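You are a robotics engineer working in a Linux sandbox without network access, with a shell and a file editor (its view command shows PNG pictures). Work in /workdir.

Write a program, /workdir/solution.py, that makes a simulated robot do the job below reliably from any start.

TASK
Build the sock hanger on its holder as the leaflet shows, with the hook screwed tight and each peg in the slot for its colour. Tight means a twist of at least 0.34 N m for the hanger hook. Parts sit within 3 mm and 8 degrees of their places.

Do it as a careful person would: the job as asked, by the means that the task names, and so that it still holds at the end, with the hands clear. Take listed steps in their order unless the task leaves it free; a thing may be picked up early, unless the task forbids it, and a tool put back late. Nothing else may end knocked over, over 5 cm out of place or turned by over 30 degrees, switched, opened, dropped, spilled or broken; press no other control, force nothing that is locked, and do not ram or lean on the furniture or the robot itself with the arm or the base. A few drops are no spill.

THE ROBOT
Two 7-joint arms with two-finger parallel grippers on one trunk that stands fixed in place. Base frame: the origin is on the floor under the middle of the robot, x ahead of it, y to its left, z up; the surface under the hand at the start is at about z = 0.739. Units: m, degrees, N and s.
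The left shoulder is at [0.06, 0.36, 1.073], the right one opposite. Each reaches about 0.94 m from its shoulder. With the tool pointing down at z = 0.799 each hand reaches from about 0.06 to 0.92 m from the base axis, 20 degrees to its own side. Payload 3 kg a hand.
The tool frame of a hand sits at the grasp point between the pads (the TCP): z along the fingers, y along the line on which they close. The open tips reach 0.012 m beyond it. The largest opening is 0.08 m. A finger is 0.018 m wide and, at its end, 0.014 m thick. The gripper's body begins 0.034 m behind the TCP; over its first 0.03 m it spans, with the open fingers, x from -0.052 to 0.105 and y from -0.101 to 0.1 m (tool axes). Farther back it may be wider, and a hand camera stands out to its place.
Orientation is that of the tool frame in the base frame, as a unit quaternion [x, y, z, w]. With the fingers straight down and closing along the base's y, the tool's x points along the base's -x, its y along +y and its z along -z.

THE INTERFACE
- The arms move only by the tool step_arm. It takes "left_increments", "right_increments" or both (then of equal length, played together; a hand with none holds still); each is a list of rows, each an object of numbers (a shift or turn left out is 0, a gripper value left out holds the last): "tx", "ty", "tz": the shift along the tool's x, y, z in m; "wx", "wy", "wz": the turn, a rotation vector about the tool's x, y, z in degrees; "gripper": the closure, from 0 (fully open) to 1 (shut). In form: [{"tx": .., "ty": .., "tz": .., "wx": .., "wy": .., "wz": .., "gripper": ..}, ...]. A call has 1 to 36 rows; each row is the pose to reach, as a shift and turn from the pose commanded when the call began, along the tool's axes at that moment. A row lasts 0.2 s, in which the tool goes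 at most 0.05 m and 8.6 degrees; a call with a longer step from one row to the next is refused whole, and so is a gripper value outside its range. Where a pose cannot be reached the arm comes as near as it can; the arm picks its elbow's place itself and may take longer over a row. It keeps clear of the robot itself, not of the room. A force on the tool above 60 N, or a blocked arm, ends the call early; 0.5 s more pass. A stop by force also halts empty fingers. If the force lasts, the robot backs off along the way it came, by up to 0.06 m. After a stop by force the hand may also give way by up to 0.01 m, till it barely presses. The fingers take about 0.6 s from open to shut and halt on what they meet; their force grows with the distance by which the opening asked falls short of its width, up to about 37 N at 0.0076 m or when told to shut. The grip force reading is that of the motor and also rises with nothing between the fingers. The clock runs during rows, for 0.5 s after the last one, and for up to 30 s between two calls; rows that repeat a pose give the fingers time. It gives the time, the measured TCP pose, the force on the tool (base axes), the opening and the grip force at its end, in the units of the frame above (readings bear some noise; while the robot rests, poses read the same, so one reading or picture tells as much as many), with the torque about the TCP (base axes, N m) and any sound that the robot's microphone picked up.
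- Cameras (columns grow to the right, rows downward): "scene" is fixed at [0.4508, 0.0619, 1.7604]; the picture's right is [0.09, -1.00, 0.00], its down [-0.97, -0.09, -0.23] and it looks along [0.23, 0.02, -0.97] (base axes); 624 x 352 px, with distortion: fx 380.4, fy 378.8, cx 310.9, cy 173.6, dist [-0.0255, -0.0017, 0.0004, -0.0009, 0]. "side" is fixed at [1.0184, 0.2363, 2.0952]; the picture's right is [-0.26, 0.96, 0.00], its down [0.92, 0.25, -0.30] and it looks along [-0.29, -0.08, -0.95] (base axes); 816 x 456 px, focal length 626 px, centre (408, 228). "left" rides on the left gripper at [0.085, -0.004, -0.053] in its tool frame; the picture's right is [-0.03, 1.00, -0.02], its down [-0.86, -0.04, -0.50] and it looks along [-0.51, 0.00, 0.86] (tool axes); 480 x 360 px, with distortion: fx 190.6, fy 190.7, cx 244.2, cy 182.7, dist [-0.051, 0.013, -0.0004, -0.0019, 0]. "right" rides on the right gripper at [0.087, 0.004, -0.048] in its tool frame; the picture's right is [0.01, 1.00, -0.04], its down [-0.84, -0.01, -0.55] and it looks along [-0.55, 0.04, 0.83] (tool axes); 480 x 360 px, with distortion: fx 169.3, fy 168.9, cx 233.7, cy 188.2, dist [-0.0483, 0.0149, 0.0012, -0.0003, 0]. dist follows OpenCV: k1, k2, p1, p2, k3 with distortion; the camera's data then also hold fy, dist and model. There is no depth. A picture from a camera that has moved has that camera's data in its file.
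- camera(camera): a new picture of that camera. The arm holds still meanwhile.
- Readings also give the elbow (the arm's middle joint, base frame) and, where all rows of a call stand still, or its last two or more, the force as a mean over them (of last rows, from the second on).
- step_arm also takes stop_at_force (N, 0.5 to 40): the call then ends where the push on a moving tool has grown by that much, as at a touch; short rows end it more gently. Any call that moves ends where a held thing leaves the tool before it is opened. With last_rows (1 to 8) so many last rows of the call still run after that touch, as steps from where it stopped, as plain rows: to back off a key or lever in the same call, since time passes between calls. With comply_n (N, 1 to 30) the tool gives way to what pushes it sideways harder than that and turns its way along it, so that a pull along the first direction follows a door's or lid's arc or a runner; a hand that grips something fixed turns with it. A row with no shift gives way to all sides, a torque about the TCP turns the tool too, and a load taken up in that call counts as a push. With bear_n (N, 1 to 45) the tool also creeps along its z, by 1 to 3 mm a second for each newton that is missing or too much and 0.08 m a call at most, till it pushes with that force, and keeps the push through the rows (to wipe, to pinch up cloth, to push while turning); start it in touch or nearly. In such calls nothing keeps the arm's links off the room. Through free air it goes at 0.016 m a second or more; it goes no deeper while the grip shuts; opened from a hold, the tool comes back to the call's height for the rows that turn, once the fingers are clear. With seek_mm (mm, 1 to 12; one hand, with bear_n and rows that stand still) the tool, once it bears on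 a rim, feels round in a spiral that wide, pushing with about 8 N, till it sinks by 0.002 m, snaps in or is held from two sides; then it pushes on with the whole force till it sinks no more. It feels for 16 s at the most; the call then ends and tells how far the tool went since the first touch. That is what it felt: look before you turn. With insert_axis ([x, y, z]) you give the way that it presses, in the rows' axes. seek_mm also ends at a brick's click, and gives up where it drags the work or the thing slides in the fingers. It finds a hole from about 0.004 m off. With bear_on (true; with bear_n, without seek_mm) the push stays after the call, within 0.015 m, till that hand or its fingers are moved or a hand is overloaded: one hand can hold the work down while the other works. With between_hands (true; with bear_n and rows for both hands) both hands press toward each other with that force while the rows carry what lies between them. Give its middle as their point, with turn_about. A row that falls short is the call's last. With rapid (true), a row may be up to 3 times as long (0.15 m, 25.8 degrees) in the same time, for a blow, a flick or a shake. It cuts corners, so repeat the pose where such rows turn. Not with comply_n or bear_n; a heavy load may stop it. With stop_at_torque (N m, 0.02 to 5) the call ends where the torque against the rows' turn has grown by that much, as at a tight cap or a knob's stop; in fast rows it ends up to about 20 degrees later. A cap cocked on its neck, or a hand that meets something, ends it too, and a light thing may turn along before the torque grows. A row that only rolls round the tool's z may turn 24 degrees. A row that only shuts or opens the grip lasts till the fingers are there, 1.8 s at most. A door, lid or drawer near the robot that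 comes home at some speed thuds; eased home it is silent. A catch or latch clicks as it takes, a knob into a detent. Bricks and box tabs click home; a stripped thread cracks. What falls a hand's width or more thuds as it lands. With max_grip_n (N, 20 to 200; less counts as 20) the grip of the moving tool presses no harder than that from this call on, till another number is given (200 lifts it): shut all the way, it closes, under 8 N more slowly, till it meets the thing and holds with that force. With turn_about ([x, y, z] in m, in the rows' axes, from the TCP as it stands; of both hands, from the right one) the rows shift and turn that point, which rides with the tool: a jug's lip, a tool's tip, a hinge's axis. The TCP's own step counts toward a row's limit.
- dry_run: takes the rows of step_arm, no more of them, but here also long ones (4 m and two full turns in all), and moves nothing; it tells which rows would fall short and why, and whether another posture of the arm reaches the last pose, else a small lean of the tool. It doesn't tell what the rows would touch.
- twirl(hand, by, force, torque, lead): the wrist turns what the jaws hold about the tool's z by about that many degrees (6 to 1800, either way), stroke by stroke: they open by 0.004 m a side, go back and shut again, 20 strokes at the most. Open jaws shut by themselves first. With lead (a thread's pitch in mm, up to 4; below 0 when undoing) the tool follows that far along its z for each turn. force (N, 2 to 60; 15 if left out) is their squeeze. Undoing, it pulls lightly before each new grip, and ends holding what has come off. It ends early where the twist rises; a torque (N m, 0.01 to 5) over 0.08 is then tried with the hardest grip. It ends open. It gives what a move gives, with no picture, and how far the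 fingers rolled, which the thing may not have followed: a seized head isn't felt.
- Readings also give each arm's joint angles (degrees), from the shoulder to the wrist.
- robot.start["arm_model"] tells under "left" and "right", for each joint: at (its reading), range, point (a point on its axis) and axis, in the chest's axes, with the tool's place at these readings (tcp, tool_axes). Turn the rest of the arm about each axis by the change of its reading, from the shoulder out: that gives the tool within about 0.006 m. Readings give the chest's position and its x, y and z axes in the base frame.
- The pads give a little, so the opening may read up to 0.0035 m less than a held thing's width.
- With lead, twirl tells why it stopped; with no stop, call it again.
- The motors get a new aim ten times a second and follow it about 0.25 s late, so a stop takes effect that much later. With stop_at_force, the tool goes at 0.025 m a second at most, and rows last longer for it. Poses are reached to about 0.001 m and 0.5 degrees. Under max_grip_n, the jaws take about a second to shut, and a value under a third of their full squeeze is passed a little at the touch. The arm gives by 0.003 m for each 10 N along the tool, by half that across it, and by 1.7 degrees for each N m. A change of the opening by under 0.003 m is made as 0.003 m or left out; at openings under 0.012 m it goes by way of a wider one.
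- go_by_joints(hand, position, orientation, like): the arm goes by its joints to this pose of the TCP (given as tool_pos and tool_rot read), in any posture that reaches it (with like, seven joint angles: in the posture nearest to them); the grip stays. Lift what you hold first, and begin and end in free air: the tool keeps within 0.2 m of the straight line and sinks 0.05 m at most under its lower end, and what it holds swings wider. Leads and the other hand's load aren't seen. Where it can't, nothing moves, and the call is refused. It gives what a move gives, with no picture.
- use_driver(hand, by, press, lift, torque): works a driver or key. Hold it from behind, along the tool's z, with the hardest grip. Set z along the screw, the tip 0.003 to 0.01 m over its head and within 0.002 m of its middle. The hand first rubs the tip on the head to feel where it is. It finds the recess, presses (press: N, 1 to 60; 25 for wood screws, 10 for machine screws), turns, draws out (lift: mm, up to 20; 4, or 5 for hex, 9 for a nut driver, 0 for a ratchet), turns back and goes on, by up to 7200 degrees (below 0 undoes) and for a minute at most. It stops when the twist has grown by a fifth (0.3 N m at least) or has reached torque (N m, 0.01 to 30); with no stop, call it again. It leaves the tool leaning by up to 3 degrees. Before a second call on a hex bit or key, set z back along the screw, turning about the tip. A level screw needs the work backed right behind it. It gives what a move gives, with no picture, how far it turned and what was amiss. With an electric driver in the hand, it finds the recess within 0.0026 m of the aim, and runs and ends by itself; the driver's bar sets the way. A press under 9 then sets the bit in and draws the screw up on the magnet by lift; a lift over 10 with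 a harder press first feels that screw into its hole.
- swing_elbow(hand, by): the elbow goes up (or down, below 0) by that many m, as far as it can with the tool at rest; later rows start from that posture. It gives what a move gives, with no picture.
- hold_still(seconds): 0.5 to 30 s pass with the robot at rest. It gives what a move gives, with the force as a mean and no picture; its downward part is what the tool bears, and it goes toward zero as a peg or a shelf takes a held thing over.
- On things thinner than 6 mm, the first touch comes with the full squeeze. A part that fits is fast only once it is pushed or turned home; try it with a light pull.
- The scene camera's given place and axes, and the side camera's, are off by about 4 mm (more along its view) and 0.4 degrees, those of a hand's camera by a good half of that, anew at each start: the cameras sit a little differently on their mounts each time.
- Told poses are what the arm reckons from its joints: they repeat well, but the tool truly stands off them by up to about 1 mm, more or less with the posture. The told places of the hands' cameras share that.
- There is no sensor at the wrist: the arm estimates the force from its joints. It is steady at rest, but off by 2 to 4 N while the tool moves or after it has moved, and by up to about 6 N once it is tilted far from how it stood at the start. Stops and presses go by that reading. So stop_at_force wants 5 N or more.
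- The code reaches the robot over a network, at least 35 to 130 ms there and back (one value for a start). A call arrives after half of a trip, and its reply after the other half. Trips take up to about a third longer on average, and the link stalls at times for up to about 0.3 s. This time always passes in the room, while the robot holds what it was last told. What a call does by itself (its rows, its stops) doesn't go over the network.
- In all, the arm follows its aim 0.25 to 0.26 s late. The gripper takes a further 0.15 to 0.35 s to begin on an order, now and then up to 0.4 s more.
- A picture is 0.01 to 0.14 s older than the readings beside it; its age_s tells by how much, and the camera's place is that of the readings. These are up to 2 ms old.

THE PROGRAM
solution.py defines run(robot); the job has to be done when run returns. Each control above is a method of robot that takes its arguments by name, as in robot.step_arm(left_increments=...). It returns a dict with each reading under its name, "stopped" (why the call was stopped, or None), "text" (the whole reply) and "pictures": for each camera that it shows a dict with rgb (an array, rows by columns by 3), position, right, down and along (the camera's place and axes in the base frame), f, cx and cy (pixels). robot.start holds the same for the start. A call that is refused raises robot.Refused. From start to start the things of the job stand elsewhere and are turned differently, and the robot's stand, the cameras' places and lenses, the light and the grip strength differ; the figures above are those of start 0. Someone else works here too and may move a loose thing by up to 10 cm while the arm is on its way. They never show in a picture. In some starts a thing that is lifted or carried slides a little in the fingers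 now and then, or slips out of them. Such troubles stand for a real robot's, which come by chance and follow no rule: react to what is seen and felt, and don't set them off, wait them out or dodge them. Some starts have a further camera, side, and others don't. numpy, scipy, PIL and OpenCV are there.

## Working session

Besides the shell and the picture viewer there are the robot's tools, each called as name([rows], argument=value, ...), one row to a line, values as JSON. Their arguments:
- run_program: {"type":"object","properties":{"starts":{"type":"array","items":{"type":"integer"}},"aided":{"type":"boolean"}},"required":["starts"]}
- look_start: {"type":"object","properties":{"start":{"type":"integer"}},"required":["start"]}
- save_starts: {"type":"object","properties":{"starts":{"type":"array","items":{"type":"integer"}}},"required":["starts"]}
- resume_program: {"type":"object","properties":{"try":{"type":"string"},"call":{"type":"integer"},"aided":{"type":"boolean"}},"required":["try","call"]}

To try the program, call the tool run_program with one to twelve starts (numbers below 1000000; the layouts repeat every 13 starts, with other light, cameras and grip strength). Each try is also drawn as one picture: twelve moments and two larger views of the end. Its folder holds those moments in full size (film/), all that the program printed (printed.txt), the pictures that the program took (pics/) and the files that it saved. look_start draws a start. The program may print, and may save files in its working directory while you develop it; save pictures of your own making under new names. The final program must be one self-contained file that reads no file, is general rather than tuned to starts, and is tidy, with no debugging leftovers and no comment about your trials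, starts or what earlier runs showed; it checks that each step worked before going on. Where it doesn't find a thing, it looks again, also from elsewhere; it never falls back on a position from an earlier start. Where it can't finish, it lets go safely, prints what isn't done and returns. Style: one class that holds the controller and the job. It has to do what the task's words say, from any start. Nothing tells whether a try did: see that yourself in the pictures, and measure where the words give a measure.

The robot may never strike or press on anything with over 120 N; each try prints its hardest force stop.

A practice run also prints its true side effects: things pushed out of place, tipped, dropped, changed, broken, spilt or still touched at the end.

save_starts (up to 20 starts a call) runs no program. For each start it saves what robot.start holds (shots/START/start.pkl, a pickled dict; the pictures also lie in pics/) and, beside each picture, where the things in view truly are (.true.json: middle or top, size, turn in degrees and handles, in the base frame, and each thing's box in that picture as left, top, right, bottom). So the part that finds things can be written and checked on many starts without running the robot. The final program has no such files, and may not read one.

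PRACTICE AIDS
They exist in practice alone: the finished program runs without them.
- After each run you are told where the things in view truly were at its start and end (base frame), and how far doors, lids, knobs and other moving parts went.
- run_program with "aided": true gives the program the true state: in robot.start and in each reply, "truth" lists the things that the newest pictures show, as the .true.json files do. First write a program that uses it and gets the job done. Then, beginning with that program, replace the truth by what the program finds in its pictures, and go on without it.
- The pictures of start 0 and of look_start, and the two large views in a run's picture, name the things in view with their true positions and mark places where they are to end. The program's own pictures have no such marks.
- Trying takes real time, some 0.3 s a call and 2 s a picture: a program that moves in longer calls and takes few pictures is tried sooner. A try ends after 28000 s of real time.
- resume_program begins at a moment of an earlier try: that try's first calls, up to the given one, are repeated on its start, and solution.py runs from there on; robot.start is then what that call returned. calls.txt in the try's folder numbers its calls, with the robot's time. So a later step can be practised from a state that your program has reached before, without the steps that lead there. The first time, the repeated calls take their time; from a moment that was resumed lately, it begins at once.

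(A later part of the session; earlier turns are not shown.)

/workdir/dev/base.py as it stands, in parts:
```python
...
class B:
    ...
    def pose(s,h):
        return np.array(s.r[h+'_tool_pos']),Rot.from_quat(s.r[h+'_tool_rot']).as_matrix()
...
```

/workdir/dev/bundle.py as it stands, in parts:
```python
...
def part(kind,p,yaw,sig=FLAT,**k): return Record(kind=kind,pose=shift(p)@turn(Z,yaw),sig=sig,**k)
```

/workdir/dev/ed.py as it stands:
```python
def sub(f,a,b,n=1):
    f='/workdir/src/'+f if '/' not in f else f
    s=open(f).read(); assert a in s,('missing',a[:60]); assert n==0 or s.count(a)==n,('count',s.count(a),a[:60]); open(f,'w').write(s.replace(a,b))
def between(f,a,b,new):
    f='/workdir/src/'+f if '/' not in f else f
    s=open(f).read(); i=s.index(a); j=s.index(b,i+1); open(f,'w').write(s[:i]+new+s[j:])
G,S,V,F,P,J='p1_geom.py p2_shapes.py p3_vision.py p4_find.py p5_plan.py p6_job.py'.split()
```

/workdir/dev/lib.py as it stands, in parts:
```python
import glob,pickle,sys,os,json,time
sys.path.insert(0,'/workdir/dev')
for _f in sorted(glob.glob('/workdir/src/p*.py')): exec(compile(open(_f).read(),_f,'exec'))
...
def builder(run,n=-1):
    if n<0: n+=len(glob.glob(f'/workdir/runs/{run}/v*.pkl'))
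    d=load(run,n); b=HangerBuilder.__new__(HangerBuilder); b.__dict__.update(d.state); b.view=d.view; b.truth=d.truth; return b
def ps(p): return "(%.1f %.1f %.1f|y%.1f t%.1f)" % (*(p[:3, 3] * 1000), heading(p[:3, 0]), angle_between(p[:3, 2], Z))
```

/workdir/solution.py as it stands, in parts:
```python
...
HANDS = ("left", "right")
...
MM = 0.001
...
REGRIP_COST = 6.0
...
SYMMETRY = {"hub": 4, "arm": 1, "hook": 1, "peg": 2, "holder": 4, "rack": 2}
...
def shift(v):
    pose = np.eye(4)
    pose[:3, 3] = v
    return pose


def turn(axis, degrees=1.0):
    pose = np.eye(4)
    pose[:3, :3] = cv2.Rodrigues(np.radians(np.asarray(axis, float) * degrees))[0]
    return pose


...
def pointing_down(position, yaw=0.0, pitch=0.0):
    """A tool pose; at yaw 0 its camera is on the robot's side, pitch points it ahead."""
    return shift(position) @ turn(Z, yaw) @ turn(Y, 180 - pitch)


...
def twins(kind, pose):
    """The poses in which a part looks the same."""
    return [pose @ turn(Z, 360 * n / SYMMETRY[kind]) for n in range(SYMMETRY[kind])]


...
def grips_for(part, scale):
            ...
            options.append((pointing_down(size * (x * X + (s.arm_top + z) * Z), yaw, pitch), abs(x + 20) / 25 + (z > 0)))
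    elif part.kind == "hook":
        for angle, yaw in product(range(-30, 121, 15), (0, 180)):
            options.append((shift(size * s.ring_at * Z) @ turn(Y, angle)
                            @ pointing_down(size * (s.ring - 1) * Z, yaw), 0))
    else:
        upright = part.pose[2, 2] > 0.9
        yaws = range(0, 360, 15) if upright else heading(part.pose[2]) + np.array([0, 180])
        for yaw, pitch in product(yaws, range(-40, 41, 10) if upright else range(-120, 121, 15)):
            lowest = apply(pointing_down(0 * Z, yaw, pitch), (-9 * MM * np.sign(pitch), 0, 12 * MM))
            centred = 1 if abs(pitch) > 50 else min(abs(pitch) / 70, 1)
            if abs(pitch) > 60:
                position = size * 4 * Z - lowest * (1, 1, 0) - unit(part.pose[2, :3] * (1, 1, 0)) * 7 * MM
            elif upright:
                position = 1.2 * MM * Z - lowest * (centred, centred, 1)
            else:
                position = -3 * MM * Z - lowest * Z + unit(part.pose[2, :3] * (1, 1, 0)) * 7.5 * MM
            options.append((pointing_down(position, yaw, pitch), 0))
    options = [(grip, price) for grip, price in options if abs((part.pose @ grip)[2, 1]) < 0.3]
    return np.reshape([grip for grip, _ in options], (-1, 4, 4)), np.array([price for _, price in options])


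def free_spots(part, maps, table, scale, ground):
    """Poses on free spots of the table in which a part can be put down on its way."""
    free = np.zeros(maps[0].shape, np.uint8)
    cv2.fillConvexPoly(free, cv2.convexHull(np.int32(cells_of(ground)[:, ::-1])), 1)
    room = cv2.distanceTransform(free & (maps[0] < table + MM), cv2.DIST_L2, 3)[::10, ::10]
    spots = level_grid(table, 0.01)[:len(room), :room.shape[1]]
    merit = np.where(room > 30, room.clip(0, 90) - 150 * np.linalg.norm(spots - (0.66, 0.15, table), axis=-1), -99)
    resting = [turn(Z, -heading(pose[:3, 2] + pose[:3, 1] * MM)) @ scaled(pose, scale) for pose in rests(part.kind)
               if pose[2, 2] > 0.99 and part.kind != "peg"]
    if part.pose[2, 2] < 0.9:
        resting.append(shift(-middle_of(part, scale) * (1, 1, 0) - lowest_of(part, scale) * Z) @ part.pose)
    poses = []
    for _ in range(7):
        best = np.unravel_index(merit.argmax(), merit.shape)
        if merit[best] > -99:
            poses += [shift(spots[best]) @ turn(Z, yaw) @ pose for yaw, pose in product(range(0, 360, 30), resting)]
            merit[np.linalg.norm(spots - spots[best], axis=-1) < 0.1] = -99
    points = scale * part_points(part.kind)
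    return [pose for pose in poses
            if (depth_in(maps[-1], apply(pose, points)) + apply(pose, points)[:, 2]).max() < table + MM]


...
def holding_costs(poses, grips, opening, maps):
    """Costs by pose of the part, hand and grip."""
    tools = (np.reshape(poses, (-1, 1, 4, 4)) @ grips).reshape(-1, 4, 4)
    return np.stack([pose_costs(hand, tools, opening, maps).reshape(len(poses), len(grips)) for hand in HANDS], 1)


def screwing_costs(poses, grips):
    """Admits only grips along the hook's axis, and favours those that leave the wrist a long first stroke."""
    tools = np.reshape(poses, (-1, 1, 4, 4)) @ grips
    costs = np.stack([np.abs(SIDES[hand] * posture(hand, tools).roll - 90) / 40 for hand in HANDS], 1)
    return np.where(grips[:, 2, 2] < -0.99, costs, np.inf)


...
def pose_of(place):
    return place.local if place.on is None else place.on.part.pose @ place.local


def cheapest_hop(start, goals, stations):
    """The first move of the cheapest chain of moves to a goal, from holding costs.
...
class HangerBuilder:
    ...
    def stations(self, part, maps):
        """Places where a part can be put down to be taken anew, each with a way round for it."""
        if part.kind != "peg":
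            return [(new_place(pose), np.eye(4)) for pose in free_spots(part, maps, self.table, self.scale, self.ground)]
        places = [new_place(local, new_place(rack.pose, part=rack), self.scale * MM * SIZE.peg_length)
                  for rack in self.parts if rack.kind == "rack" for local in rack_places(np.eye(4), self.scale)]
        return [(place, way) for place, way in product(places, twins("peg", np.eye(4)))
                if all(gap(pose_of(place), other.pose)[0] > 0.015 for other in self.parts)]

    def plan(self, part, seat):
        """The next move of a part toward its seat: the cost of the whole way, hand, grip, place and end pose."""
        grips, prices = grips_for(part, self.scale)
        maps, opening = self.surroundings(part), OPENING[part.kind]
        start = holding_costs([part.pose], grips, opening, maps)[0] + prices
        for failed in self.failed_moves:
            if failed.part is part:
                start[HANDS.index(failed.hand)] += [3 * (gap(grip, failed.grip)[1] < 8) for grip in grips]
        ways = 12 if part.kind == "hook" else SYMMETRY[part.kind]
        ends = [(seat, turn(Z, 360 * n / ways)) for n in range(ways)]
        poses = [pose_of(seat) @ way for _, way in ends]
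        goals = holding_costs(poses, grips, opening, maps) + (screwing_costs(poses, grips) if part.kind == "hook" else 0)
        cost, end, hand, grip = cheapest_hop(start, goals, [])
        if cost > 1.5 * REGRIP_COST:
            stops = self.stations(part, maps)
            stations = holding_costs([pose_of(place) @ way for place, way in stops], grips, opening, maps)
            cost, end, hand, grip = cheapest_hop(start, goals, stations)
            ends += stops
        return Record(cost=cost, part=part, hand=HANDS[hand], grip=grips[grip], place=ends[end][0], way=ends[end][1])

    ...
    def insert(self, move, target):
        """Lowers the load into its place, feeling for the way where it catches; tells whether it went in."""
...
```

```bash
cd /workdir; cat > tmp/e.py <<'E'
import sys; sys.path.insert(0,'/workdir/dev')
from ed import *
between(P,"        for yaw, pitch in product(yaws, range(-40","    options = [(grip, price) for grip",'''        for yaw, pitch in product(yaws, range(-40, 41, 10) if upright else range(-120, 121, 5)):
            grip = pointing_down(size * s.head_height / 2 * Z, yaw, pitch)
            pad_depth = np.abs(part.pose @ grip)[2, :3] @ (9, 0, 12)
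            options.append((shift((pad_depth - (4.0 if upright else 7.0)) * MM * part.pose[2, :3]) @ grip, 0))
''')
sub(P,'''def free_spots(''','''def ways_in(kind):
    """The poses, in the frame of its place, in which a part may be let go; a peg may stand proud at first."""
    count = 12 if kind == "hook" else SYMMETRY[kind]
    heights = (0, 13 * MM) if kind == "peg" else (0,)
    return [shift(height * Z) @ turn(Z, 360 * n / count) for height in heights for n in range(count)]


def free_spots(''')
sub(P,'''def screwing_costs(poses, grips):
    """Admits only grips along the hook's axis, and favours those that leave the wrist a long first stroke."""
    tools = np.reshape(poses, (-1, 1, 4, 4)) @ grips
''','''def ending_costs(ends, grips, opening, maps):
    """Holding costs for pairs of a place and a way in."""
    costs = holding_costs([pose_of(place) @ way for place, way in ends], grips, opening, maps)
    return costs + np.reshape([REGRIP_COST / 2 * (way[2, 3] > 0) for _, way in ends], (-1, 1, 1))


def screwing_costs(ends, grips):
    """Admits only grips along the hook's axis, and favours those that leave the wrist a long first stroke."""
    tools = np.reshape([pose_of(place) @ way for place, way in ends], (-1, 1, 4, 4)) @ grips
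''')
sub(J,'product(places, twins("peg", np.eye(4)))','product(places, ways_in("peg"))')
between(J,'        ways = 12 if part.kind','        return Record(cost=cost, part=part, hand=HANDS[hand]','''        ends = [(seat, way) for way in ways_in(part.kind)]
        goals = ending_costs(ends, grips, opening, maps) + (screwing_costs(ends, grips) if part.kind == "hook" else 0)
        cost, end, hand, grip = cheapest_hop(start, goals, [])
        if cost > 2 * REGRIP_COST:
            stops = self.stations(part, maps)
            cost, end, hand, grip = cheapest_hop(start, goals, ending_costs(stops, grips, opening, maps))
            ends += stops
''')
E
python tmp/e.py; cat > dev/c1.py <<'E'
from lib import *
b=builder('014_start0')
for p in [p for p in b.parts if p.kind=='peg' and p.carrier and p.carrier.kind=='rack']:
    for s in b.seats:
        if s.colour==p.colour and s.part is None:
            m=b.plan(p,s); print(ps(p.pose),s.name,'%.1f'%m.cost,m.hand,ps(m.grip),m.place is s,m.way[2,3])
E
python dev/c1.py | head -14;  cat src/p*.py dev/debug.py > solution.py
```

```text
(857.1 -134.6 815.7|y97.0 t0.0) blue peg of arm 1 12.2 right (-0.0 0.0 15.6|y135.0 t160.0) False 0.0
(857.1 -134.6 815.7|y97.0 t0.0) blue peg of arm 2 7.3 right (-0.0 0.0 16.1|y-135.0 t150.0) True 0.0
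(857.1 -134.6 815.7|y97.0 t0.0) blue peg of arm 4 7.7 right (-0.0 0.0 16.1|y120.0 t150.0) True 0.013000000000000001
(851.9 -91.8 815.7|y97.0 t0.0) blue peg of arm 1 12.9 right (-0.0 0.0 15.6|y135.0 t160.0) False 0.0
(851.9 -91.8 815.7|y97.0 t0.0) blue peg of arm 2 8.4 right (-0.0 0.0 16.1|y-120.0 t150.0) True 0.013000000000000001
(851.9 -91.8 815.7|y97.0 t0.0) blue peg of arm 4 9.4 right (-0.0 0.0 15.6|y120.0 t160.0) True 0.013000000000000001
(807.2 -97.4 815.7|y97.0 t0.0) red peg of arm 1 8.6 left (-0.0 0.0 16.1|y45.0 t150.0) True 0.0
(807.2 -97.4 815.7|y97.0 t0.0) red peg of arm 2 1.3 right (-0.0 0.0 14.6|y135.0 t170.0) True 0.0
(807.2 -97.4 815.7|y97.0 t0.0) red peg of arm 3 2.7 right (-0.0 0.0 14.6|y150.0 t170.0) True 0.0
(807.2 -97.4 815.7|y97.0 t0.0) red peg of arm 4 3.0 right (-0.0 0.0 15.6|y90.0 t160.0) True 0.0
(846.6 -49.1 815.7|y97.0 t0.0) red peg of arm 1 11.2 right (-0.0 0.0 15.6|y120.0 t160.0) False 0.0
(846.6 -49.1 815.7|y97.0 t0.0) red peg of arm 2 5.2 right (-0.0 0.0 15.6|y135.0 t160.0) True 0.0
(846.6 -49.1 815.7|y97.0 t0.0) red peg of arm 3 7.7 right (-0.0 0.0 15.6|y135.0 t160.0) True 0.0
(846.6 -49.1 815.7|y97.0 t0.0) red peg of arm 4 6.0 right (-0.0 0.0 16.1|y90.0 t150.0) True 0.0
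```

run_program(starts=[13,14,15,16,17,18,19,20,21,22,23,24], aided=true)

```text
start 13: the program ran to its end; ended at 1019 s after 555 calls; force stops 0; side effects: none; picture: runs/015_start13/film.png
truly, at the start (base frame, m): hanger hub middle [0.749, 0.234, 0.765], turned -135.0 degrees; hanger arm middle [0.534, 0.34, 0.75], turned -63.0 degrees; hanger arm middle [0.686, 0.351, 0.75], turned -71.0 degrees; hanger arm middle [0.811, 0.422, 0.75], turned -56.0 degrees; hanger arm middle [0.625, 0.178, 0.75], turned 76.0 degrees; hanger peg middle [0.604, -0.134, 0.786], turned 95.0 degrees; hanger peg middle [0.652, -0.173, 0.786], turned 95.0 degrees; hanger peg middle [0.814, -0.14, 0.786], turned 97.0 degrees; hanger peg middle [0.645, -0.087, 0.786], turned -86.0 degrees; hanger peg middle [0.853, -0.091, 0.786], turned 97.0 degrees; hanger peg middle [0.6, -0.091, 0.786], turned 95.0 degrees; hanger peg middle [0.803, -0.054, 0.786], turned 97.0 degrees; hanger peg middle [0.859, -0.134, 0.786], turned 97.0 degrees; hanger peg middle [0.649, -0.13, 0.786], turned 95.0 degrees; hanger peg middle [0.848, -0.048, 0.786], turned -79.0 degrees; hanger peg middle [0.608, -0.177, 0.786], turned 92.0 degrees
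truly, at the end (base frame, m): hanger hub middle [0.704, 0.101, 0.815], turned -132.0 degrees; hanger arm middle [0.65, 0.041, 0.817], turned -132.0 degrees; hanger arm middle [0.643, 0.153, 0.817], turned 140.0 degrees; hanger arm middle [0.761, 0.043, 0.817], turned -46.0 degrees; hanger arm middle [0.759, 0.16, 0.817], turned 47.0 degrees; hanger peg middle [0.745, 0.06, 0.798], turned 134.0 degrees; hanger peg middle [0.665, 0.057, 0.798], turned -132.0 degrees; hanger peg middle [0.66, 0.138, 0.798], turned 141.0 degrees; hanger peg middle [0.744, 0.143, 0.798], turned 48.0 degrees; hanger peg middle [0.769, 0.036, 0.799], turned 134.0 degrees; hanger peg middle [0.766, 0.167, 0.798], turned 48.0 degrees; hanger peg middle [0.635, 0.159, 0.798], turned 140.0 degrees; hanger peg middle [0.645, 0.034, 0.798], turned 49.0 degrees; hanger peg middle [0.623, 0.01, 0.798], turned 48.0 degrees; hanger peg middle [0.79, 0.014, 0.798], turned -44.0 degrees; hanger peg middle [0.787, 0.19, 0.798], turned 44.0 degrees

start 14: the program ran to its end; ended at 193 s after 109 calls; force stops 0; side effects: none; picture: runs/015_start14/film.png
truly, at the start (base frame, m): hanger hub middle [0.57, 0.006, 0.759], turned -115.0 degrees; hanger arm middle [0.604, 0.226, 0.744], turned 10.0 degrees; hanger arm middle [0.73, 0.341, 0.744], turned -104.0 degrees; hanger arm middle [0.593, 0.365, 0.744], turned 54.0 degrees; hanger arm middle [0.758, 0.107, 0.744], turned -86.0 degrees; hanger peg middle [0.629, -0.137, 0.781], turned 108.0 degrees; hanger peg middle [0.702, -0.208, 0.781], turned 108.0 degrees; hanger peg middle [0.784, -0.134, 0.781], turned 104.0 degrees; hanger peg middle [0.657, -0.223, 0.781], turned 108.0 degrees; hanger peg middle [0.806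, -0.221, 0.781], turned 104.0 degrees; hanger peg middle [0.643, -0.18, 0.781], turned 108.0 degrees; hanger peg middle [0.84, -0.167, 0.781], turned 104.0 degrees; hanger peg middle [0.795, -0.178, 0.781], turned 104.0 degrees; hanger peg middle [0.688, -0.166, 0.781], turned 108.0 degrees; hanger peg middle [0.83, -0.123, 0.781], turned 104.0 degrees; hanger peg middle [0.674, -0.123, 0.781], turned 108.0 degrees
truly, at the end (base frame, m): hanger hub middle [0.713, 0.038, 0.812], turned 139.0 degrees; hanger arm middle [0.768, 0.101, 0.814], turned 49.0 degrees; hanger arm middle [0.777, -0.016, 0.814], turned -41.0 degrees; hanger arm middle [0.65, 0.093, 0.814], turned 139.0 degrees; hanger arm middle [0.657, -0.025, 0.814], turned -131.0 degrees; hanger peg middle [0.629, -0.137, 0.781], turned 108.0 degrees; hanger peg middle [0.702, -0.208, 0.781], turned 108.0 degrees; hanger peg middle [0.784, -0.134, 0.781], turned 104.0 degrees; hanger peg middle [0.657, -0.223, 0.781], turned 108.0 degrees; hanger peg middle [0.806, -0.221, 0.781], turned 104.0 degrees; hanger peg middle [0.643, -0.18, 0.781], turned 108.0 degrees; hanger peg middle [0.84, -0.167, 0.781], turned 104.0 degrees; hanger peg middle [0.795, -0.178, 0.781], turned 104.0 degrees; hanger peg middle [0.688, -0.166, 0.781], turned 108.0 degrees; hanger peg middle [0.83, -0.123, 0.781], turned 104.0 degrees; hanger peg middle [0.674, -0.123, 0.781], turned 108.0 degrees
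^^^^^^
  File "solution.py", line 1721, in do_step
    raise RuntimeError(f"no {seats[0].colour} {seats[0].kind} could be brought to its seat")
RuntimeError: no teal hook could be brought to its seat

start 15: the program ran to its end; ended at 84 s after 33 calls; force stops 0; side effects: none; picture: runs/015_start15/film.png
truly, at the start (base frame, m): hanger hub middle [0.923, 0.543, 0.763], turned 104.0 degrees; hanger arm middle [0.65, 0.357, 0.748], turned 82.0 degrees; hanger arm middle [0.772, 0.506, 0.748], turned -87.0 degrees; hanger arm middle [0.576, 0.253, 0.748], turned -40.0 degrees; hanger arm middle [0.702, 0.337, 0.748], turned 81.0 degrees; hanger peg middle [0.588, -0.095, 0.784], turned 95.0 degrees; hanger peg middle [0.637, -0.135, 0.784], turned 95.0 degrees; hanger peg middle [0.751, -0.102, 0.784], turned 57.0 degrees; hanger peg middle [0.634, -0.091, 0.784], turned 95.0 degrees; hanger peg middle [0.813, -0.09, 0.784], turned 57.0 degrees; hanger peg middle [0.592, -0.138, 0.784], turned 93.0 degrees; hanger peg middle [0.789, -0.126, 0.784], turned -123.0 degrees; hanger peg middle [0.765, -0.163, 0.784], turned 57.0 degrees; hanger peg middle [0.641, -0.178, 0.784], turned 95.0 degrees; hanger peg middle [0.727, -0.138, 0.784], turned 57.0 degrees; hanger peg middle [0.596, -0.182, 0.784], turned 95.0 degrees
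truly, at the end (base frame, m): hanger hub middle [0.923, 0.543, 0.763], turned 104.0 degrees; hanger arm middle [0.65, 0.357, 0.748], turned 82.0 degrees; hanger arm middle [0.772, 0.506, 0.748], turned -87.0 degrees; hanger arm middle [0.576, 0.253, 0.748], turned -40.0 degrees; hanger arm middle [0.702, 0.337, 0.748], turned 81.0 degrees; hanger peg middle [0.588, -0.095, 0.784], turned 95.0 degrees; hanger peg middle [0.637, -0.135, 0.784], turned 95.0 degrees; hanger peg middle [0.751, -0.102, 0.784], turned 57.0 degrees; hanger peg middle [0.634, -0.091, 0.784], turned 95.0 degrees; hanger peg middle [0.813, -0.09, 0.784], turned 57.0 degrees; hanger peg middle [0.592, -0.138, 0.784], turned 93.0 degrees; hanger peg middle [0.789, -0.126, 0.784], turned -123.0 degrees; hanger peg middle [0.765, -0.163, 0.784], turned 57.0 degrees; hanger peg middle [0.641, -0.178, 0.784], turned 95.0 degrees; hanger peg middle [0.727, -0.138, 0.784], turned 57.0 degrees; hanger peg middle [0.596, -0.182, 0.784], turned 95.0 degrees
^^^^^^^
  File "solution.py", line 1721, in do_step
    raise RuntimeError(f"no {seats[0].colour} {seats[0].kind} could be brought to its seat")
RuntimeError: no teal hub could be brought to its seat

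start 16: the program ran to its end; ended at 195 s after 94 calls; force stops 0; side effects: none; picture: runs/015_start16/film.png
truly, at the start (base frame, m): hanger hub middle [0.835, 0.515, 0.758], turned -158.0 degrees; hanger arm middle [0.884, 0.25, 0.742], turned -165.0 degrees; hanger arm middle [0.635, 0.142, 0.742], turned 175.0 degrees; hanger arm middle [0.669, 0.292, 0.742], turned 12.0 degrees; hanger arm middle [0.784, 0.345, 0.742], turned -76.0 degrees; hanger peg middle [0.603, -0.166, 0.78], turned 74.0 degrees; hanger peg middle [0.624, -0.265, 0.78], turned 74.0 degrees; hanger peg middle [0.804, -0.192, 0.78], turned 59.0 degrees; hanger peg middle [0.636, -0.222, 0.78], turned 74.0 degrees; hanger peg middle [0.781, -0.23, 0.78], turned -119.0 degrees; hanger peg middle [0.59, -0.209, 0.78], turned 74.0 degrees; hanger peg middle [0.828, -0.153, 0.78], turned 59.0 degrees; hanger peg middle [0.821, -0.255, 0.78], turned 59.0 degrees; hanger peg middle [0.648, -0.179, 0.78], turned 74.0 degrees; hanger peg middle [0.868, -0.178, 0.78], turned 59.0 degrees; hanger peg middle [0.578, -0.253, 0.78], turned 74.0 degrees
truly, at the end (base frame, m): hanger hub middle [0.719, 0.073, 0.811], turned 134.0 degrees; hanger arm middle [0.661, 0.134, 0.812], turned 134.0 degrees; hanger arm middle [0.635, 0.142, 0.742], turned 175.0 degrees; hanger arm middle [0.78, 0.131, 0.812], turned 44.0 degrees; hanger arm middle [0.784, 0.287, 0.741], turned -70.0 degrees; hanger peg middle [0.603, -0.166, 0.78], turned 74.0 degrees; hanger peg middle [0.624, -0.265, 0.78], turned 74.0 degrees; hanger peg middle [0.804, -0.192, 0.78], turned 59.0 degrees; hanger peg middle [0.636, -0.222, 0.78], turned 74.0 degrees; hanger peg middle [0.781, -0.23,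 0.78], turned -119.0 degrees; hanger peg middle [0.59, -0.209, 0.78], turned 74.0 degrees; hanger peg middle [0.828, -0.153, 0.78], turned 59.0 degrees; hanger peg middle [0.821, -0.255, 0.78], turned 59.0 degrees; hanger peg middle [0.648, -0.179, 0.78], turned 74.0 degrees; hanger peg middle [0.868, -0.178, 0.78], turned 59.0 degrees; hanger peg middle [0.578, -0.253, 0.78], turned 74.0 degrees
kages/numpy/_core/_methods.py", line 47, in _amin
    return umr_minimum(a, axis, None, out, keepdims, initial, where)
ValueError: zero-size array to reduction operation minimum which has no identity

start 17: the program ran to its end; ended at 206 s after 92 calls; force stops 0; side effects: none; picture: runs/015_start17/film.png
truly, at the start (base frame, m): hanger hub middle [0.623, 0.379, 0.761], turned 153.0 degrees; hanger arm middle [0.55, 0.267, 0.746], turned 84.0 degrees; hanger arm middle [0.728, 0.228, 0.746], turned -125.0 degrees; hanger arm middle [0.766, 0.1, 0.746], turned -83.0 degrees; hanger arm middle [0.819, 0.314, 0.746], turned -85.0 degrees; hanger peg middle [0.662, -0.227, 0.782], turned 78.0 degrees; hanger peg middle [0.688, -0.323, 0.782], turned -105.0 degrees; hanger peg middle [0.811, -0.234, 0.782], turned 75.0 degrees; hanger peg middle [0.707, -0.237, 0.782], turned -99.0 degrees; hanger peg middle [0.822, -0.192, 0.782], turned 75.0 degrees; hanger peg middle [0.653, -0.27, 0.782], turned 78.0 degrees; hanger peg middle [0.834, -0.149, 0.782], turned 75.0 degrees; hanger peg middle [0.866, -0.204, 0.782], turned 75.0 degrees; hanger peg middle [0.697, -0.28, 0.782], turned 78.0 degrees; hanger peg middle [0.878, -0.161, 0.782], turned 75.0 degrees; hanger peg middle [0.643, -0.313, 0.782], turned 78.0 degrees
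truly, at the end (base frame, m): hanger hub middle [0.732, 0.034, 0.815], turned 50.0 degrees; hanger arm middle [0.55, 0.267, 0.746], turned 84.0 degrees; hanger arm middle [0.728, 0.228, 0.746], turned -125.0 degrees; hanger arm middle [0.768, 0.101, 0.746], turned -82.0 degrees; hanger arm middle [0.789, 0.112, 0.782], turned 42.0 degrees; hanger peg middle [0.662, -0.227, 0.782], turned 78.0 degrees; hanger peg middle [0.688, -0.323, 0.782], turned -105.0 degrees; hanger peg middle [0.811, -0.234, 0.782], turned 75.0 degrees; hanger peg middle [0.707, -0.237, 0.782], turned -99.0 degrees; hanger peg middle [0.822, -0.192, 0.782], turned 75.0 degrees; hanger peg middle [0.653, -0.27, 0.782], turned 78.0 degrees; hanger peg middle [0.834, -0.149, 0.782], turned 75.0 degrees; hanger peg middle [0.866, -0.204, 0.782], turned 75.0 degrees; hanger peg middle [0.697, -0.28, 0.782], turned 78.0 degrees; hanger peg middle [0.878, -0.161, 0.782], turned 75.0 degrees; hanger peg middle [0.643, -0.313, 0.782], turned 78.0 degrees
kages/numpy/_core/_methods.py", line 47, in _amin
    return umr_minimum(a, axis, None, out, keepdims, initial, where)
ValueError: zero-size array to reduction operation minimum which has no identity

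start 18: the program ran to its end; ended at 276 s after 154 calls; force stops 0; side effects: none; picture: runs/015_start18/film.png
truly, at the start (base frame, m): hanger hub middle [0.625, 0.166, 0.772], turned -43.0 degrees; hanger arm middle [0.65, 0.345, 0.758], turned 62.0 degrees; hanger arm middle [0.822, 0.326, 0.758], turned -178.0 degrees; hanger arm middle [0.742, 0.129, 0.758], turned -79.0 degrees; hanger arm middle [0.788, 0.279, 0.758], turned 0.0 degrees; hanger peg middle [0.657, -0.166, 0.793], turned -95.0 degrees; hanger peg middle [0.693, -0.255, 0.793], turned 85.0 degrees; hanger peg middle [0.824, -0.263, 0.793], turned 99.0 degrees; hanger peg middle [0.701, -0.17, 0.793], turned 88.0 degrees; hanger peg middle [0.787, -0.312, 0.793], turned 99.0 degrees; hanger peg middle [0.653, -0.208, 0.793], turned 85.0 degrees; hanger peg middle [0.781, -0.27, 0.793], turned 99.0 degrees; hanger peg middle [0.831, -0.305, 0.793], turned -80.0 degrees; hanger peg middle [0.697, -0.212, 0.793], turned 85.0 degrees; hanger peg middle [0.774, -0.228, 0.793], turned 99.0 degrees; hanger peg middle [0.649, -0.25, 0.793], turned 85.0 degrees
truly, at the end (base frame, m): hanger hub middle [0.741, 0.001, 0.822], turned -47.0 degrees; hanger arm middle [0.799, 0.056, 0.824], turned 43.0 degrees; hanger arm middle [0.686, 0.059, 0.824], turned 134.0 degrees; hanger arm middle [0.795, -0.056, 0.824], turned -47.0 degrees; hanger arm middle [0.683, -0.053, 0.824], turned -137.0 degrees; hanger peg middle [0.657, -0.166, 0.793], turned -95.0 degrees; hanger peg middle [0.693, -0.255, 0.793], turned 85.0 degrees; hanger peg middle [0.824, -0.263, 0.793], turned 99.0 degrees; hanger peg middle [0.701, -0.17, 0.793], turned 88.0 degrees; hanger peg middle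 [0.787, -0.312, 0.793], turned 99.0 degrees; hanger peg middle [0.653, -0.208, 0.793], turned 85.0 degrees; hanger peg middle [0.781, -0.27, 0.793], turned 99.0 degrees; hanger peg middle [0.831, -0.305, 0.793], turned -80.0 degrees; hanger peg middle [0.697, -0.212, 0.793], turned 85.0 degrees; hanger peg middle [0.774, -0.228, 0.793], turned 99.0 degrees; hanger peg middle [0.649, -0.25, 0.793], turned 85.0 degrees
kages/numpy/_core/_methods.py", line 47, in _amin
    return umr_minimum(a, axis, None, out, keepdims, initial, where)
ValueError: zero-size array to reduction operation minimum which has no identity

start 19: the program ran to its end; ended at 185 s after 99 calls; force stops 0; side effects: none; picture: runs/015_start19/film.png
truly, at the start (base frame, m): hanger hub middle [0.789, 0.07, 0.761], turned -96.0 degrees; hanger arm middle [0.563, 0.302, 0.746], turned 97.0 degrees; hanger arm middle [0.849, 0.297, 0.746], turned 70.0 degrees; hanger arm middle [0.678, 0.07, 0.746], turned -134.0 degrees; hanger arm middle [0.726, 0.225, 0.746], turned -76.0 degrees; hanger peg middle [0.587, -0.16, 0.783], turned 91.0 degrees; hanger peg middle [0.635, -0.204, 0.783], turned 91.0 degrees; hanger peg middle [0.811, -0.263, 0.783], turned 131.0 degrees; hanger peg middle [0.588, -0.205, 0.783], turned 91.0 degrees; hanger peg middle [0.782, -0.229, 0.783], turned 131.0 degrees; hanger peg middle [0.587, -0.115, 0.783], turned 91.0 degrees; hanger peg middle [0.752, -0.195, 0.783], turned 131.0 degrees; hanger peg middle [0.847, -0.233, 0.783], turned 131.0 degrees; hanger peg middle [0.634, -0.159, 0.783], turned 91.0 degrees; hanger peg middle [0.788, -0.164, 0.783], turned 131.0 degrees; hanger peg middle [0.634, -0.114, 0.783], turned 91.0 degrees
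truly, at the end (base frame, m): hanger hub middle [0.72, 0.064, 0.814], turned -44.0 degrees; hanger arm middle [0.659, 0.122, 0.815], turned 136.0 degrees; hanger arm middle [0.777, 0.125, 0.815], turned 46.0 degrees; hanger arm middle [0.678, 0.07, 0.746], turned -134.0 degrees; hanger arm middle [0.661, 0.004, 0.815], turned -134.0 degrees; hanger peg middle [0.587, -0.16, 0.783], turned 91.0 degrees; hanger peg middle [0.635, -0.204, 0.783], turned 91.0 degrees; hanger peg middle [0.811, -0.263, 0.783], turned 131.0 degrees; hanger peg middle [0.588, -0.205, 0.783], turned 91.0 degrees; hanger peg middle [0.782, -0.229, 0.783], turned 131.0 degrees; hanger peg middle [0.587, -0.115, 0.783], turned 91.0 degrees; hanger peg middle [0.752, -0.195, 0.783], turned 131.0 degrees; hanger peg middle [0.847, -0.233, 0.783], turned 131.0 degrees; hanger peg middle [0.634, -0.159, 0.783], turned 91.0 degrees; hanger peg middle [0.788, -0.164, 0.783], turned 131.0 degrees; hanger peg middle [0.634, -0.114, 0.783], turned 91.0 degrees
^^^^^^
  File "solution.py", line 1721, in do_step
    raise RuntimeError(f"no {seats[0].colour} {seats[0].kind} could be brought to its seat")
RuntimeError: no white arm could be brought to its seat

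start 20: the program ran to its end; ended at 153 s after 77 calls; force stops 0; side effects: none; picture: runs/015_start20/film.png
truly, at the start (base frame, m): hanger hub middle [0.537, 0.441, 0.758], turned -81.0 degrees; hanger arm middle [0.792, 0.353, 0.744], turned -4.0 degrees; hanger arm middle [0.716, 0.426, 0.744], turned 21.0 degrees; hanger arm middle [0.641, 0.146, 0.744], turned 40.0 degrees; hanger arm middle [0.871, 0.477, 0.744], turned -28.0 degrees; hanger peg middle [0.616, -0.078, 0.779], turned 108.0 degrees; hanger peg middle [0.643, -0.159, 0.779], turned 108.0 degrees; hanger peg middle [0.773, -0.113, 0.779], turned 92.0 degrees; hanger peg middle [0.672, -0.104, 0.779], turned 108.0 degrees; hanger peg middle [0.776, -0.156, 0.779], turned 94.0 degrees; hanger peg middle [0.629, -0.118, 0.779], turned 108.0 degrees; hanger peg middle [0.818, -0.11, 0.779], turned -87.0 degrees; hanger peg middle [0.77, -0.07, 0.779], turned 95.0 degrees; hanger peg middle [0.686, -0.145, 0.779], turned 108.0 degrees; hanger peg middle [0.815, -0.067, 0.779], turned -88.0 degrees; hanger peg middle [0.659, -0.063, 0.779], turned 108.0 degrees
truly, at the end (base frame, m): hanger hub middle [0.741, 0.116, 0.809], turned -128.0 degrees; hanger arm middle [0.792, 0.353, 0.744], turned -4.0 degrees; hanger arm middle [0.727, 0.406, 0.744], turned 15.0 degrees; hanger arm middle [0.641, 0.146, 0.744], turned 40.0 degrees; hanger arm middle [0.805, 0.066, 0.81], turned -38.0 degrees; hanger peg middle [0.616, -0.078, 0.779], turned 108.0 degrees; hanger peg middle [0.643, -0.159, 0.779], turned 108.0 degrees; hanger peg middle [0.773, -0.113, 0.779], turned 92.0 degrees; hanger peg middle [0.672, -0.104, 0.779], turned 108.0 degrees; hanger peg middle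 [0.776, -0.156, 0.779], turned 94.0 degrees; hanger peg middle [0.629, -0.118, 0.779], turned 108.0 degrees; hanger peg middle [0.818, -0.11, 0.779], turned -87.0 degrees; hanger peg middle [0.77, -0.07, 0.779], turned 95.0 degrees; hanger peg middle [0.686, -0.145, 0.779], turned 108.0 degrees; hanger peg middle [0.815, -0.067, 0.779], turned -88.0 degrees; hanger peg middle [0.659, -0.063, 0.779], turned 108.0 degrees
kages/numpy/_core/_methods.py", line 47, in _amin
    return umr_minimum(a, axis, None, out, keepdims, initial, where)
ValueError: zero-size array to reduction operation minimum which has no identity

start 21: the program ran to its end; ended at 129 s after 55 calls; force stops 0; side effects: none; picture: runs/015_start21/film.png
truly, at the start (base frame, m): hanger hub middle [0.654, 0.255, 0.775], turned -6.0 degrees; hanger arm middle [0.545, 0.13, 0.76], turned 96.0 degrees; hanger arm middle [0.575, 0.397, 0.76], turned -35.0 degrees; hanger arm middle [0.844, 0.493, 0.76], turned -129.0 degrees; hanger arm middle [0.819, 0.221, 0.76], turned -140.0 degrees; hanger peg middle [0.651, -0.129, 0.796], turned 105.0 degrees; hanger peg middle [0.695, -0.118, 0.796], turned 105.0 degrees; hanger peg middle [0.789, -0.058, 0.796], turned 89.0 degrees; hanger peg middle [0.673, -0.034, 0.796], turned 105.0 degrees; hanger peg middle [0.788, -0.102, 0.796], turned 89.0 degrees; hanger peg middle [0.684, -0.076, 0.796], turned 105.0 degrees; hanger peg middle [0.834, -0.016, 0.796], turned 89.0 degrees; hanger peg middle [0.833, -0.102, 0.796], turned 89.0 degrees; hanger peg middle [0.64, -0.087, 0.796], turned -73.0 degrees; hanger peg middle [0.789, -0.015, 0.796], turned 89.0 degrees; hanger peg middle [0.629, -0.046, 0.796], turned 105.0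 degrees
truly, at the end (base frame, m): hanger hub middle [0.654, 0.255, 0.775], turned -6.0 degrees; hanger arm middle [0.545, 0.13, 0.76], turned 96.0 degrees; hanger arm middle [0.575, 0.397, 0.76], turned -35.0 degrees; hanger arm middle [0.844, 0.493, 0.76], turned -129.0 degrees; hanger arm middle [0.819, 0.221, 0.76], turned -140.0 degrees; hanger peg middle [0.651, -0.129, 0.796], turned 105.0 degrees; hanger peg middle [0.695, -0.118, 0.796], turned 105.0 degrees; hanger peg middle [0.789, -0.058, 0.796], turned 89.0 degrees; hanger peg middle [0.673, -0.034, 0.796], turned 105.0 degrees; hanger peg middle [0.788, -0.102, 0.796], turned 89.0 degrees; hanger peg middle [0.684, -0.076, 0.796], turned 105.0 degrees; hanger peg middle [0.834, -0.016, 0.796], turned 89.0 degrees; hanger peg middle [0.833, -0.102, 0.796], turned 89.0 degrees; hanger peg middle [0.64, -0.087, 0.796], turned -73.0 degrees; hanger peg middle [0.789, -0.015, 0.796], turned 89.0 degrees; hanger peg middle [0.629, -0.046, 0.796], turned 105.0 degrees
^^^^^^^
  File "solution.py", line 1721, in do_step
    raise RuntimeError(f"no {seats[0].colour} {seats[0].kind} could be brought to its seat")
RuntimeError: no teal hub could be brought to its seat

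start 22: the program ran to its end; ended at 172 s after 81 calls; force stops 0; side effects: none; picture: runs/015_start22/film.png
truly, at the start (base frame, m): hanger hub middle [0.9, 0.151, 0.756], turned 5.0 degrees; hanger arm middle [0.772, 0.18, 0.742], turned -43.0 degrees; hanger arm middle [0.605, -0.141, 0.742], turned 42.0 degrees; hanger arm middle [0.859, -0.046, 0.742], turned -89.0 degrees; hanger arm middle [0.752, -0.178, 0.742], turned 65.0 degrees; hanger peg middle [0.563, -0.265, 0.777], turned 94.0 degrees; hanger peg middle [0.613, -0.348, 0.777], turned -85.0 degrees; hanger peg middle [0.803, -0.385, 0.777], turned 80.0 degrees; hanger peg middle [0.608, -0.262, 0.777], turned 93.0 degrees; hanger peg middle [0.81, -0.343, 0.777], turned -102.0 degrees; hanger peg middle [0.566, -0.308, 0.777], turned 94.0 degrees; hanger peg middle [0.862, -0.309, 0.777], turned 80.0 degrees; hanger peg middle [0.854, -0.351, 0.777], turned 80.0 degrees; hanger peg middle [0.61, -0.305, 0.777], turned 94.0 degrees; hanger peg middle [0.847, -0.393, 0.777], turned 80.0 degrees; hanger peg middle [0.569, -0.351, 0.777], turned 94.0 degrees
truly, at the end (base frame, m): hanger hub middle [0.702, -0.098, 0.806], turned 39.0 degrees; hanger arm middle [0.64, -0.148, 0.808], turned -141.0 degrees; hanger arm middle [0.651, -0.036, 0.808], turned 130.0 degrees; hanger arm middle [0.859, -0.046, 0.742], turned -89.0 degrees; hanger arm middle [0.752, -0.178, 0.742], turned 65.0 degrees; hanger peg middle [0.563, -0.265, 0.777], turned 94.0 degrees; hanger peg middle [0.613, -0.348, 0.777], turned -85.0 degrees; hanger peg middle [0.803, -0.385, 0.777], turned 80.0 degrees; hanger peg middle [0.608, -0.262, 0.777], turned 93.0 degrees; hanger peg middle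 [0.81, -0.343, 0.777], turned -102.0 degrees; hanger peg middle [0.566, -0.308, 0.777], turned 94.0 degrees; hanger peg middle [0.862, -0.309, 0.777], turned 80.0 degrees; hanger peg middle [0.854, -0.351, 0.777], turned 80.0 degrees; hanger peg middle [0.61, -0.305, 0.777], turned 94.0 degrees; hanger peg middle [0.847, -0.393, 0.777], turned 80.0 degrees; hanger peg middle [0.569, -0.351, 0.777], turned 94.0 degrees
^^^^^^
  File "solution.py", line 1721, in do_step
    raise RuntimeError(f"no {seats[0].colour} {seats[0].kind} could be brought to its seat")
RuntimeError: no white arm could be brought to its seat

start 23: the program ran to its end; ended at 203 s after 86 calls; force stops 0; side effects: none; picture: runs/015_start23/film.png
truly, at the start (base frame, m): hanger hub middle [0.759, 0.237, 0.773], turned 10.0 degrees; hanger arm middle [0.634, 0.24, 0.758], turned 73.0 degrees; hanger arm middle [0.918, 0.14, 0.758], turned 96.0 degrees; hanger arm middle [0.622, 0.109, 0.758], turned 176.0 degrees; hanger arm middle [0.834, 0.042, 0.758], turned -32.0 degrees; hanger peg middle [0.624, -0.279, 0.794], turned -97.0 degrees; hanger peg middle [0.621, -0.323, 0.794], turned 86.0 degrees; hanger peg middle [0.766, -0.317, 0.794], turned 60.0 degrees; hanger peg middle [0.67, -0.282, 0.794], turned 86.0 degrees; hanger peg middle [0.788, -0.279, 0.794], turned 60.0 degrees; hanger peg middle [0.664, -0.37, 0.794], turned 86.0 degrees; hanger peg middle [0.81, -0.241, 0.794], turned 60.0 degrees; hanger peg middle [0.85, -0.264, 0.794], turned 60.0 degrees; hanger peg middle [0.667, -0.326, 0.794], turned 86.0 degrees; hanger peg middle [0.806, -0.34, 0.794], turned 60.0 degrees; hanger peg middle [0.618, -0.367, 0.794], turned 89.0 degrees
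truly, at the end (base frame, m): hanger hub middle [0.732, -0.033, 0.825], turned 41.0 degrees; hanger arm middle [0.677, 0.029, 0.826], turned 132.0 degrees; hanger arm middle [0.918, 0.14, 0.758], turned 96.0 degrees; hanger arm middle [0.671, -0.088, 0.826], turned -138.0 degrees; hanger arm middle [0.834, 0.042, 0.758], turned -32.0 degrees; hanger peg middle [0.624, -0.279, 0.794], turned -97.0 degrees; hanger peg middle [0.621, -0.323, 0.794], turned 86.0 degrees; hanger peg middle [0.766, -0.317, 0.794], turned 60.0 degrees; hanger peg middle [0.67, -0.282, 0.794], turned 86.0 degrees; hanger peg middle [0.788, -0.279, 0.794], turned 60.0 degrees; hanger peg middle [0.664, -0.37, 0.794], turned 86.0 degrees; hanger peg middle [0.81, -0.241, 0.794], turned 60.0 degrees; hanger peg middle [0.85, -0.264, 0.794], turned 60.0 degrees; hanger peg middle [0.667, -0.326, 0.794], turned 86.0 degrees; hanger peg middle [0.806, -0.34, 0.794], turned 60.0 degrees; hanger peg middle [0.618, -0.367, 0.794], turned 89.0 degrees
^^^^^^
  File "solution.py", line 1721, in do_step
    raise RuntimeError(f"no {seats[0].colour} {seats[0].kind} could be brought to its seat")
RuntimeError: no white arm could be brought to its seat

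start 24: the program ran to its end; ended at 829 s after 348 calls; force stops 0; side effects: none; picture: runs/015_start24/film.png
truly, at the start (base frame, m): hanger hub middle [0.889, 0.288, 0.766], turned 89.0 degrees; hanger arm middle [0.684, -0.07, 0.751], turned 43.0 degrees; hanger arm middle [0.688, 0.132, 0.751], turned -95.0 degrees; hanger arm middle [0.871, -0.064, 0.751], turned 18.0 degrees; hanger arm middle [0.588, 0.045, 0.751], turned -90.0 degrees; hanger peg middle [0.593, -0.258, 0.787], turned 74.0 degrees; hanger peg middle [0.625, -0.312, 0.787], turned 74.0 degrees; hanger peg middle [0.815, -0.384, 0.787], turned 59.0 degrees; hanger peg middle [0.637, -0.27, 0.787], turned 74.0 degrees; hanger peg middle [0.754, -0.398, 0.787], turned 59.0 degrees; hanger peg middle [0.581, -0.299, 0.787], turned 74.0 degrees; hanger peg middle [0.798, -0.323, 0.787], turned 59.0 degrees; hanger peg middle [0.776, -0.36, 0.787], turned 59.0 degrees; hanger peg middle [0.613, -0.354, 0.787], turned 74.0 degrees; hanger peg middle [0.793, -0.421, 0.787], turned 59.0 degrees; hanger peg middle [0.569, -0.341, 0.787], turned 74.0 degrees
truly, at the end (base frame, m): hanger hub middle [0.729, -0.073, 0.817], turned 44.0 degrees; hanger arm middle [0.673, -0.131, 0.825], turned -136.0 degrees; hanger arm middle [0.688, 0.132, 0.751], turned -95.0 degrees; hanger arm middle [0.781, -0.127, 0.825], turned -48.0 degrees; hanger arm middle [0.705, 0.007, 0.755], turned -8.0 degrees; hanger peg middle [0.593, -0.258, 0.787], turned 74.0 degrees; hanger peg middle [0.625, -0.312, 0.787], turned 74.0 degrees; hanger peg middle [0.815, -0.384, 0.787], turned 59.0 degrees; hanger peg middle [0.637, -0.27, 0.787], turned 74.0 degrees; hanger peg middle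 [0.754, -0.398, 0.787], turned 59.0 degrees; hanger peg middle [0.581, -0.299, 0.787], turned 74.0 degrees; hanger peg middle [0.798, -0.323, 0.787], turned 59.0 degrees; hanger peg middle [0.776, -0.36, 0.787], turned 59.0 degrees; hanger peg middle [0.613, -0.354, 0.787], turned 74.0 degrees; hanger peg middle [0.793, -0.421, 0.787], turned 59.0 degrees; hanger peg middle [0.569, -0.341, 0.787], turned 74.0 degrees
kages/numpy/_core/_methods.py", line 47, in _amin
    return umr_minimum(a, axis, None, out, keepdims, initial, where)
ValueError: zero-size array to reduction operation minimum which has no identity
```

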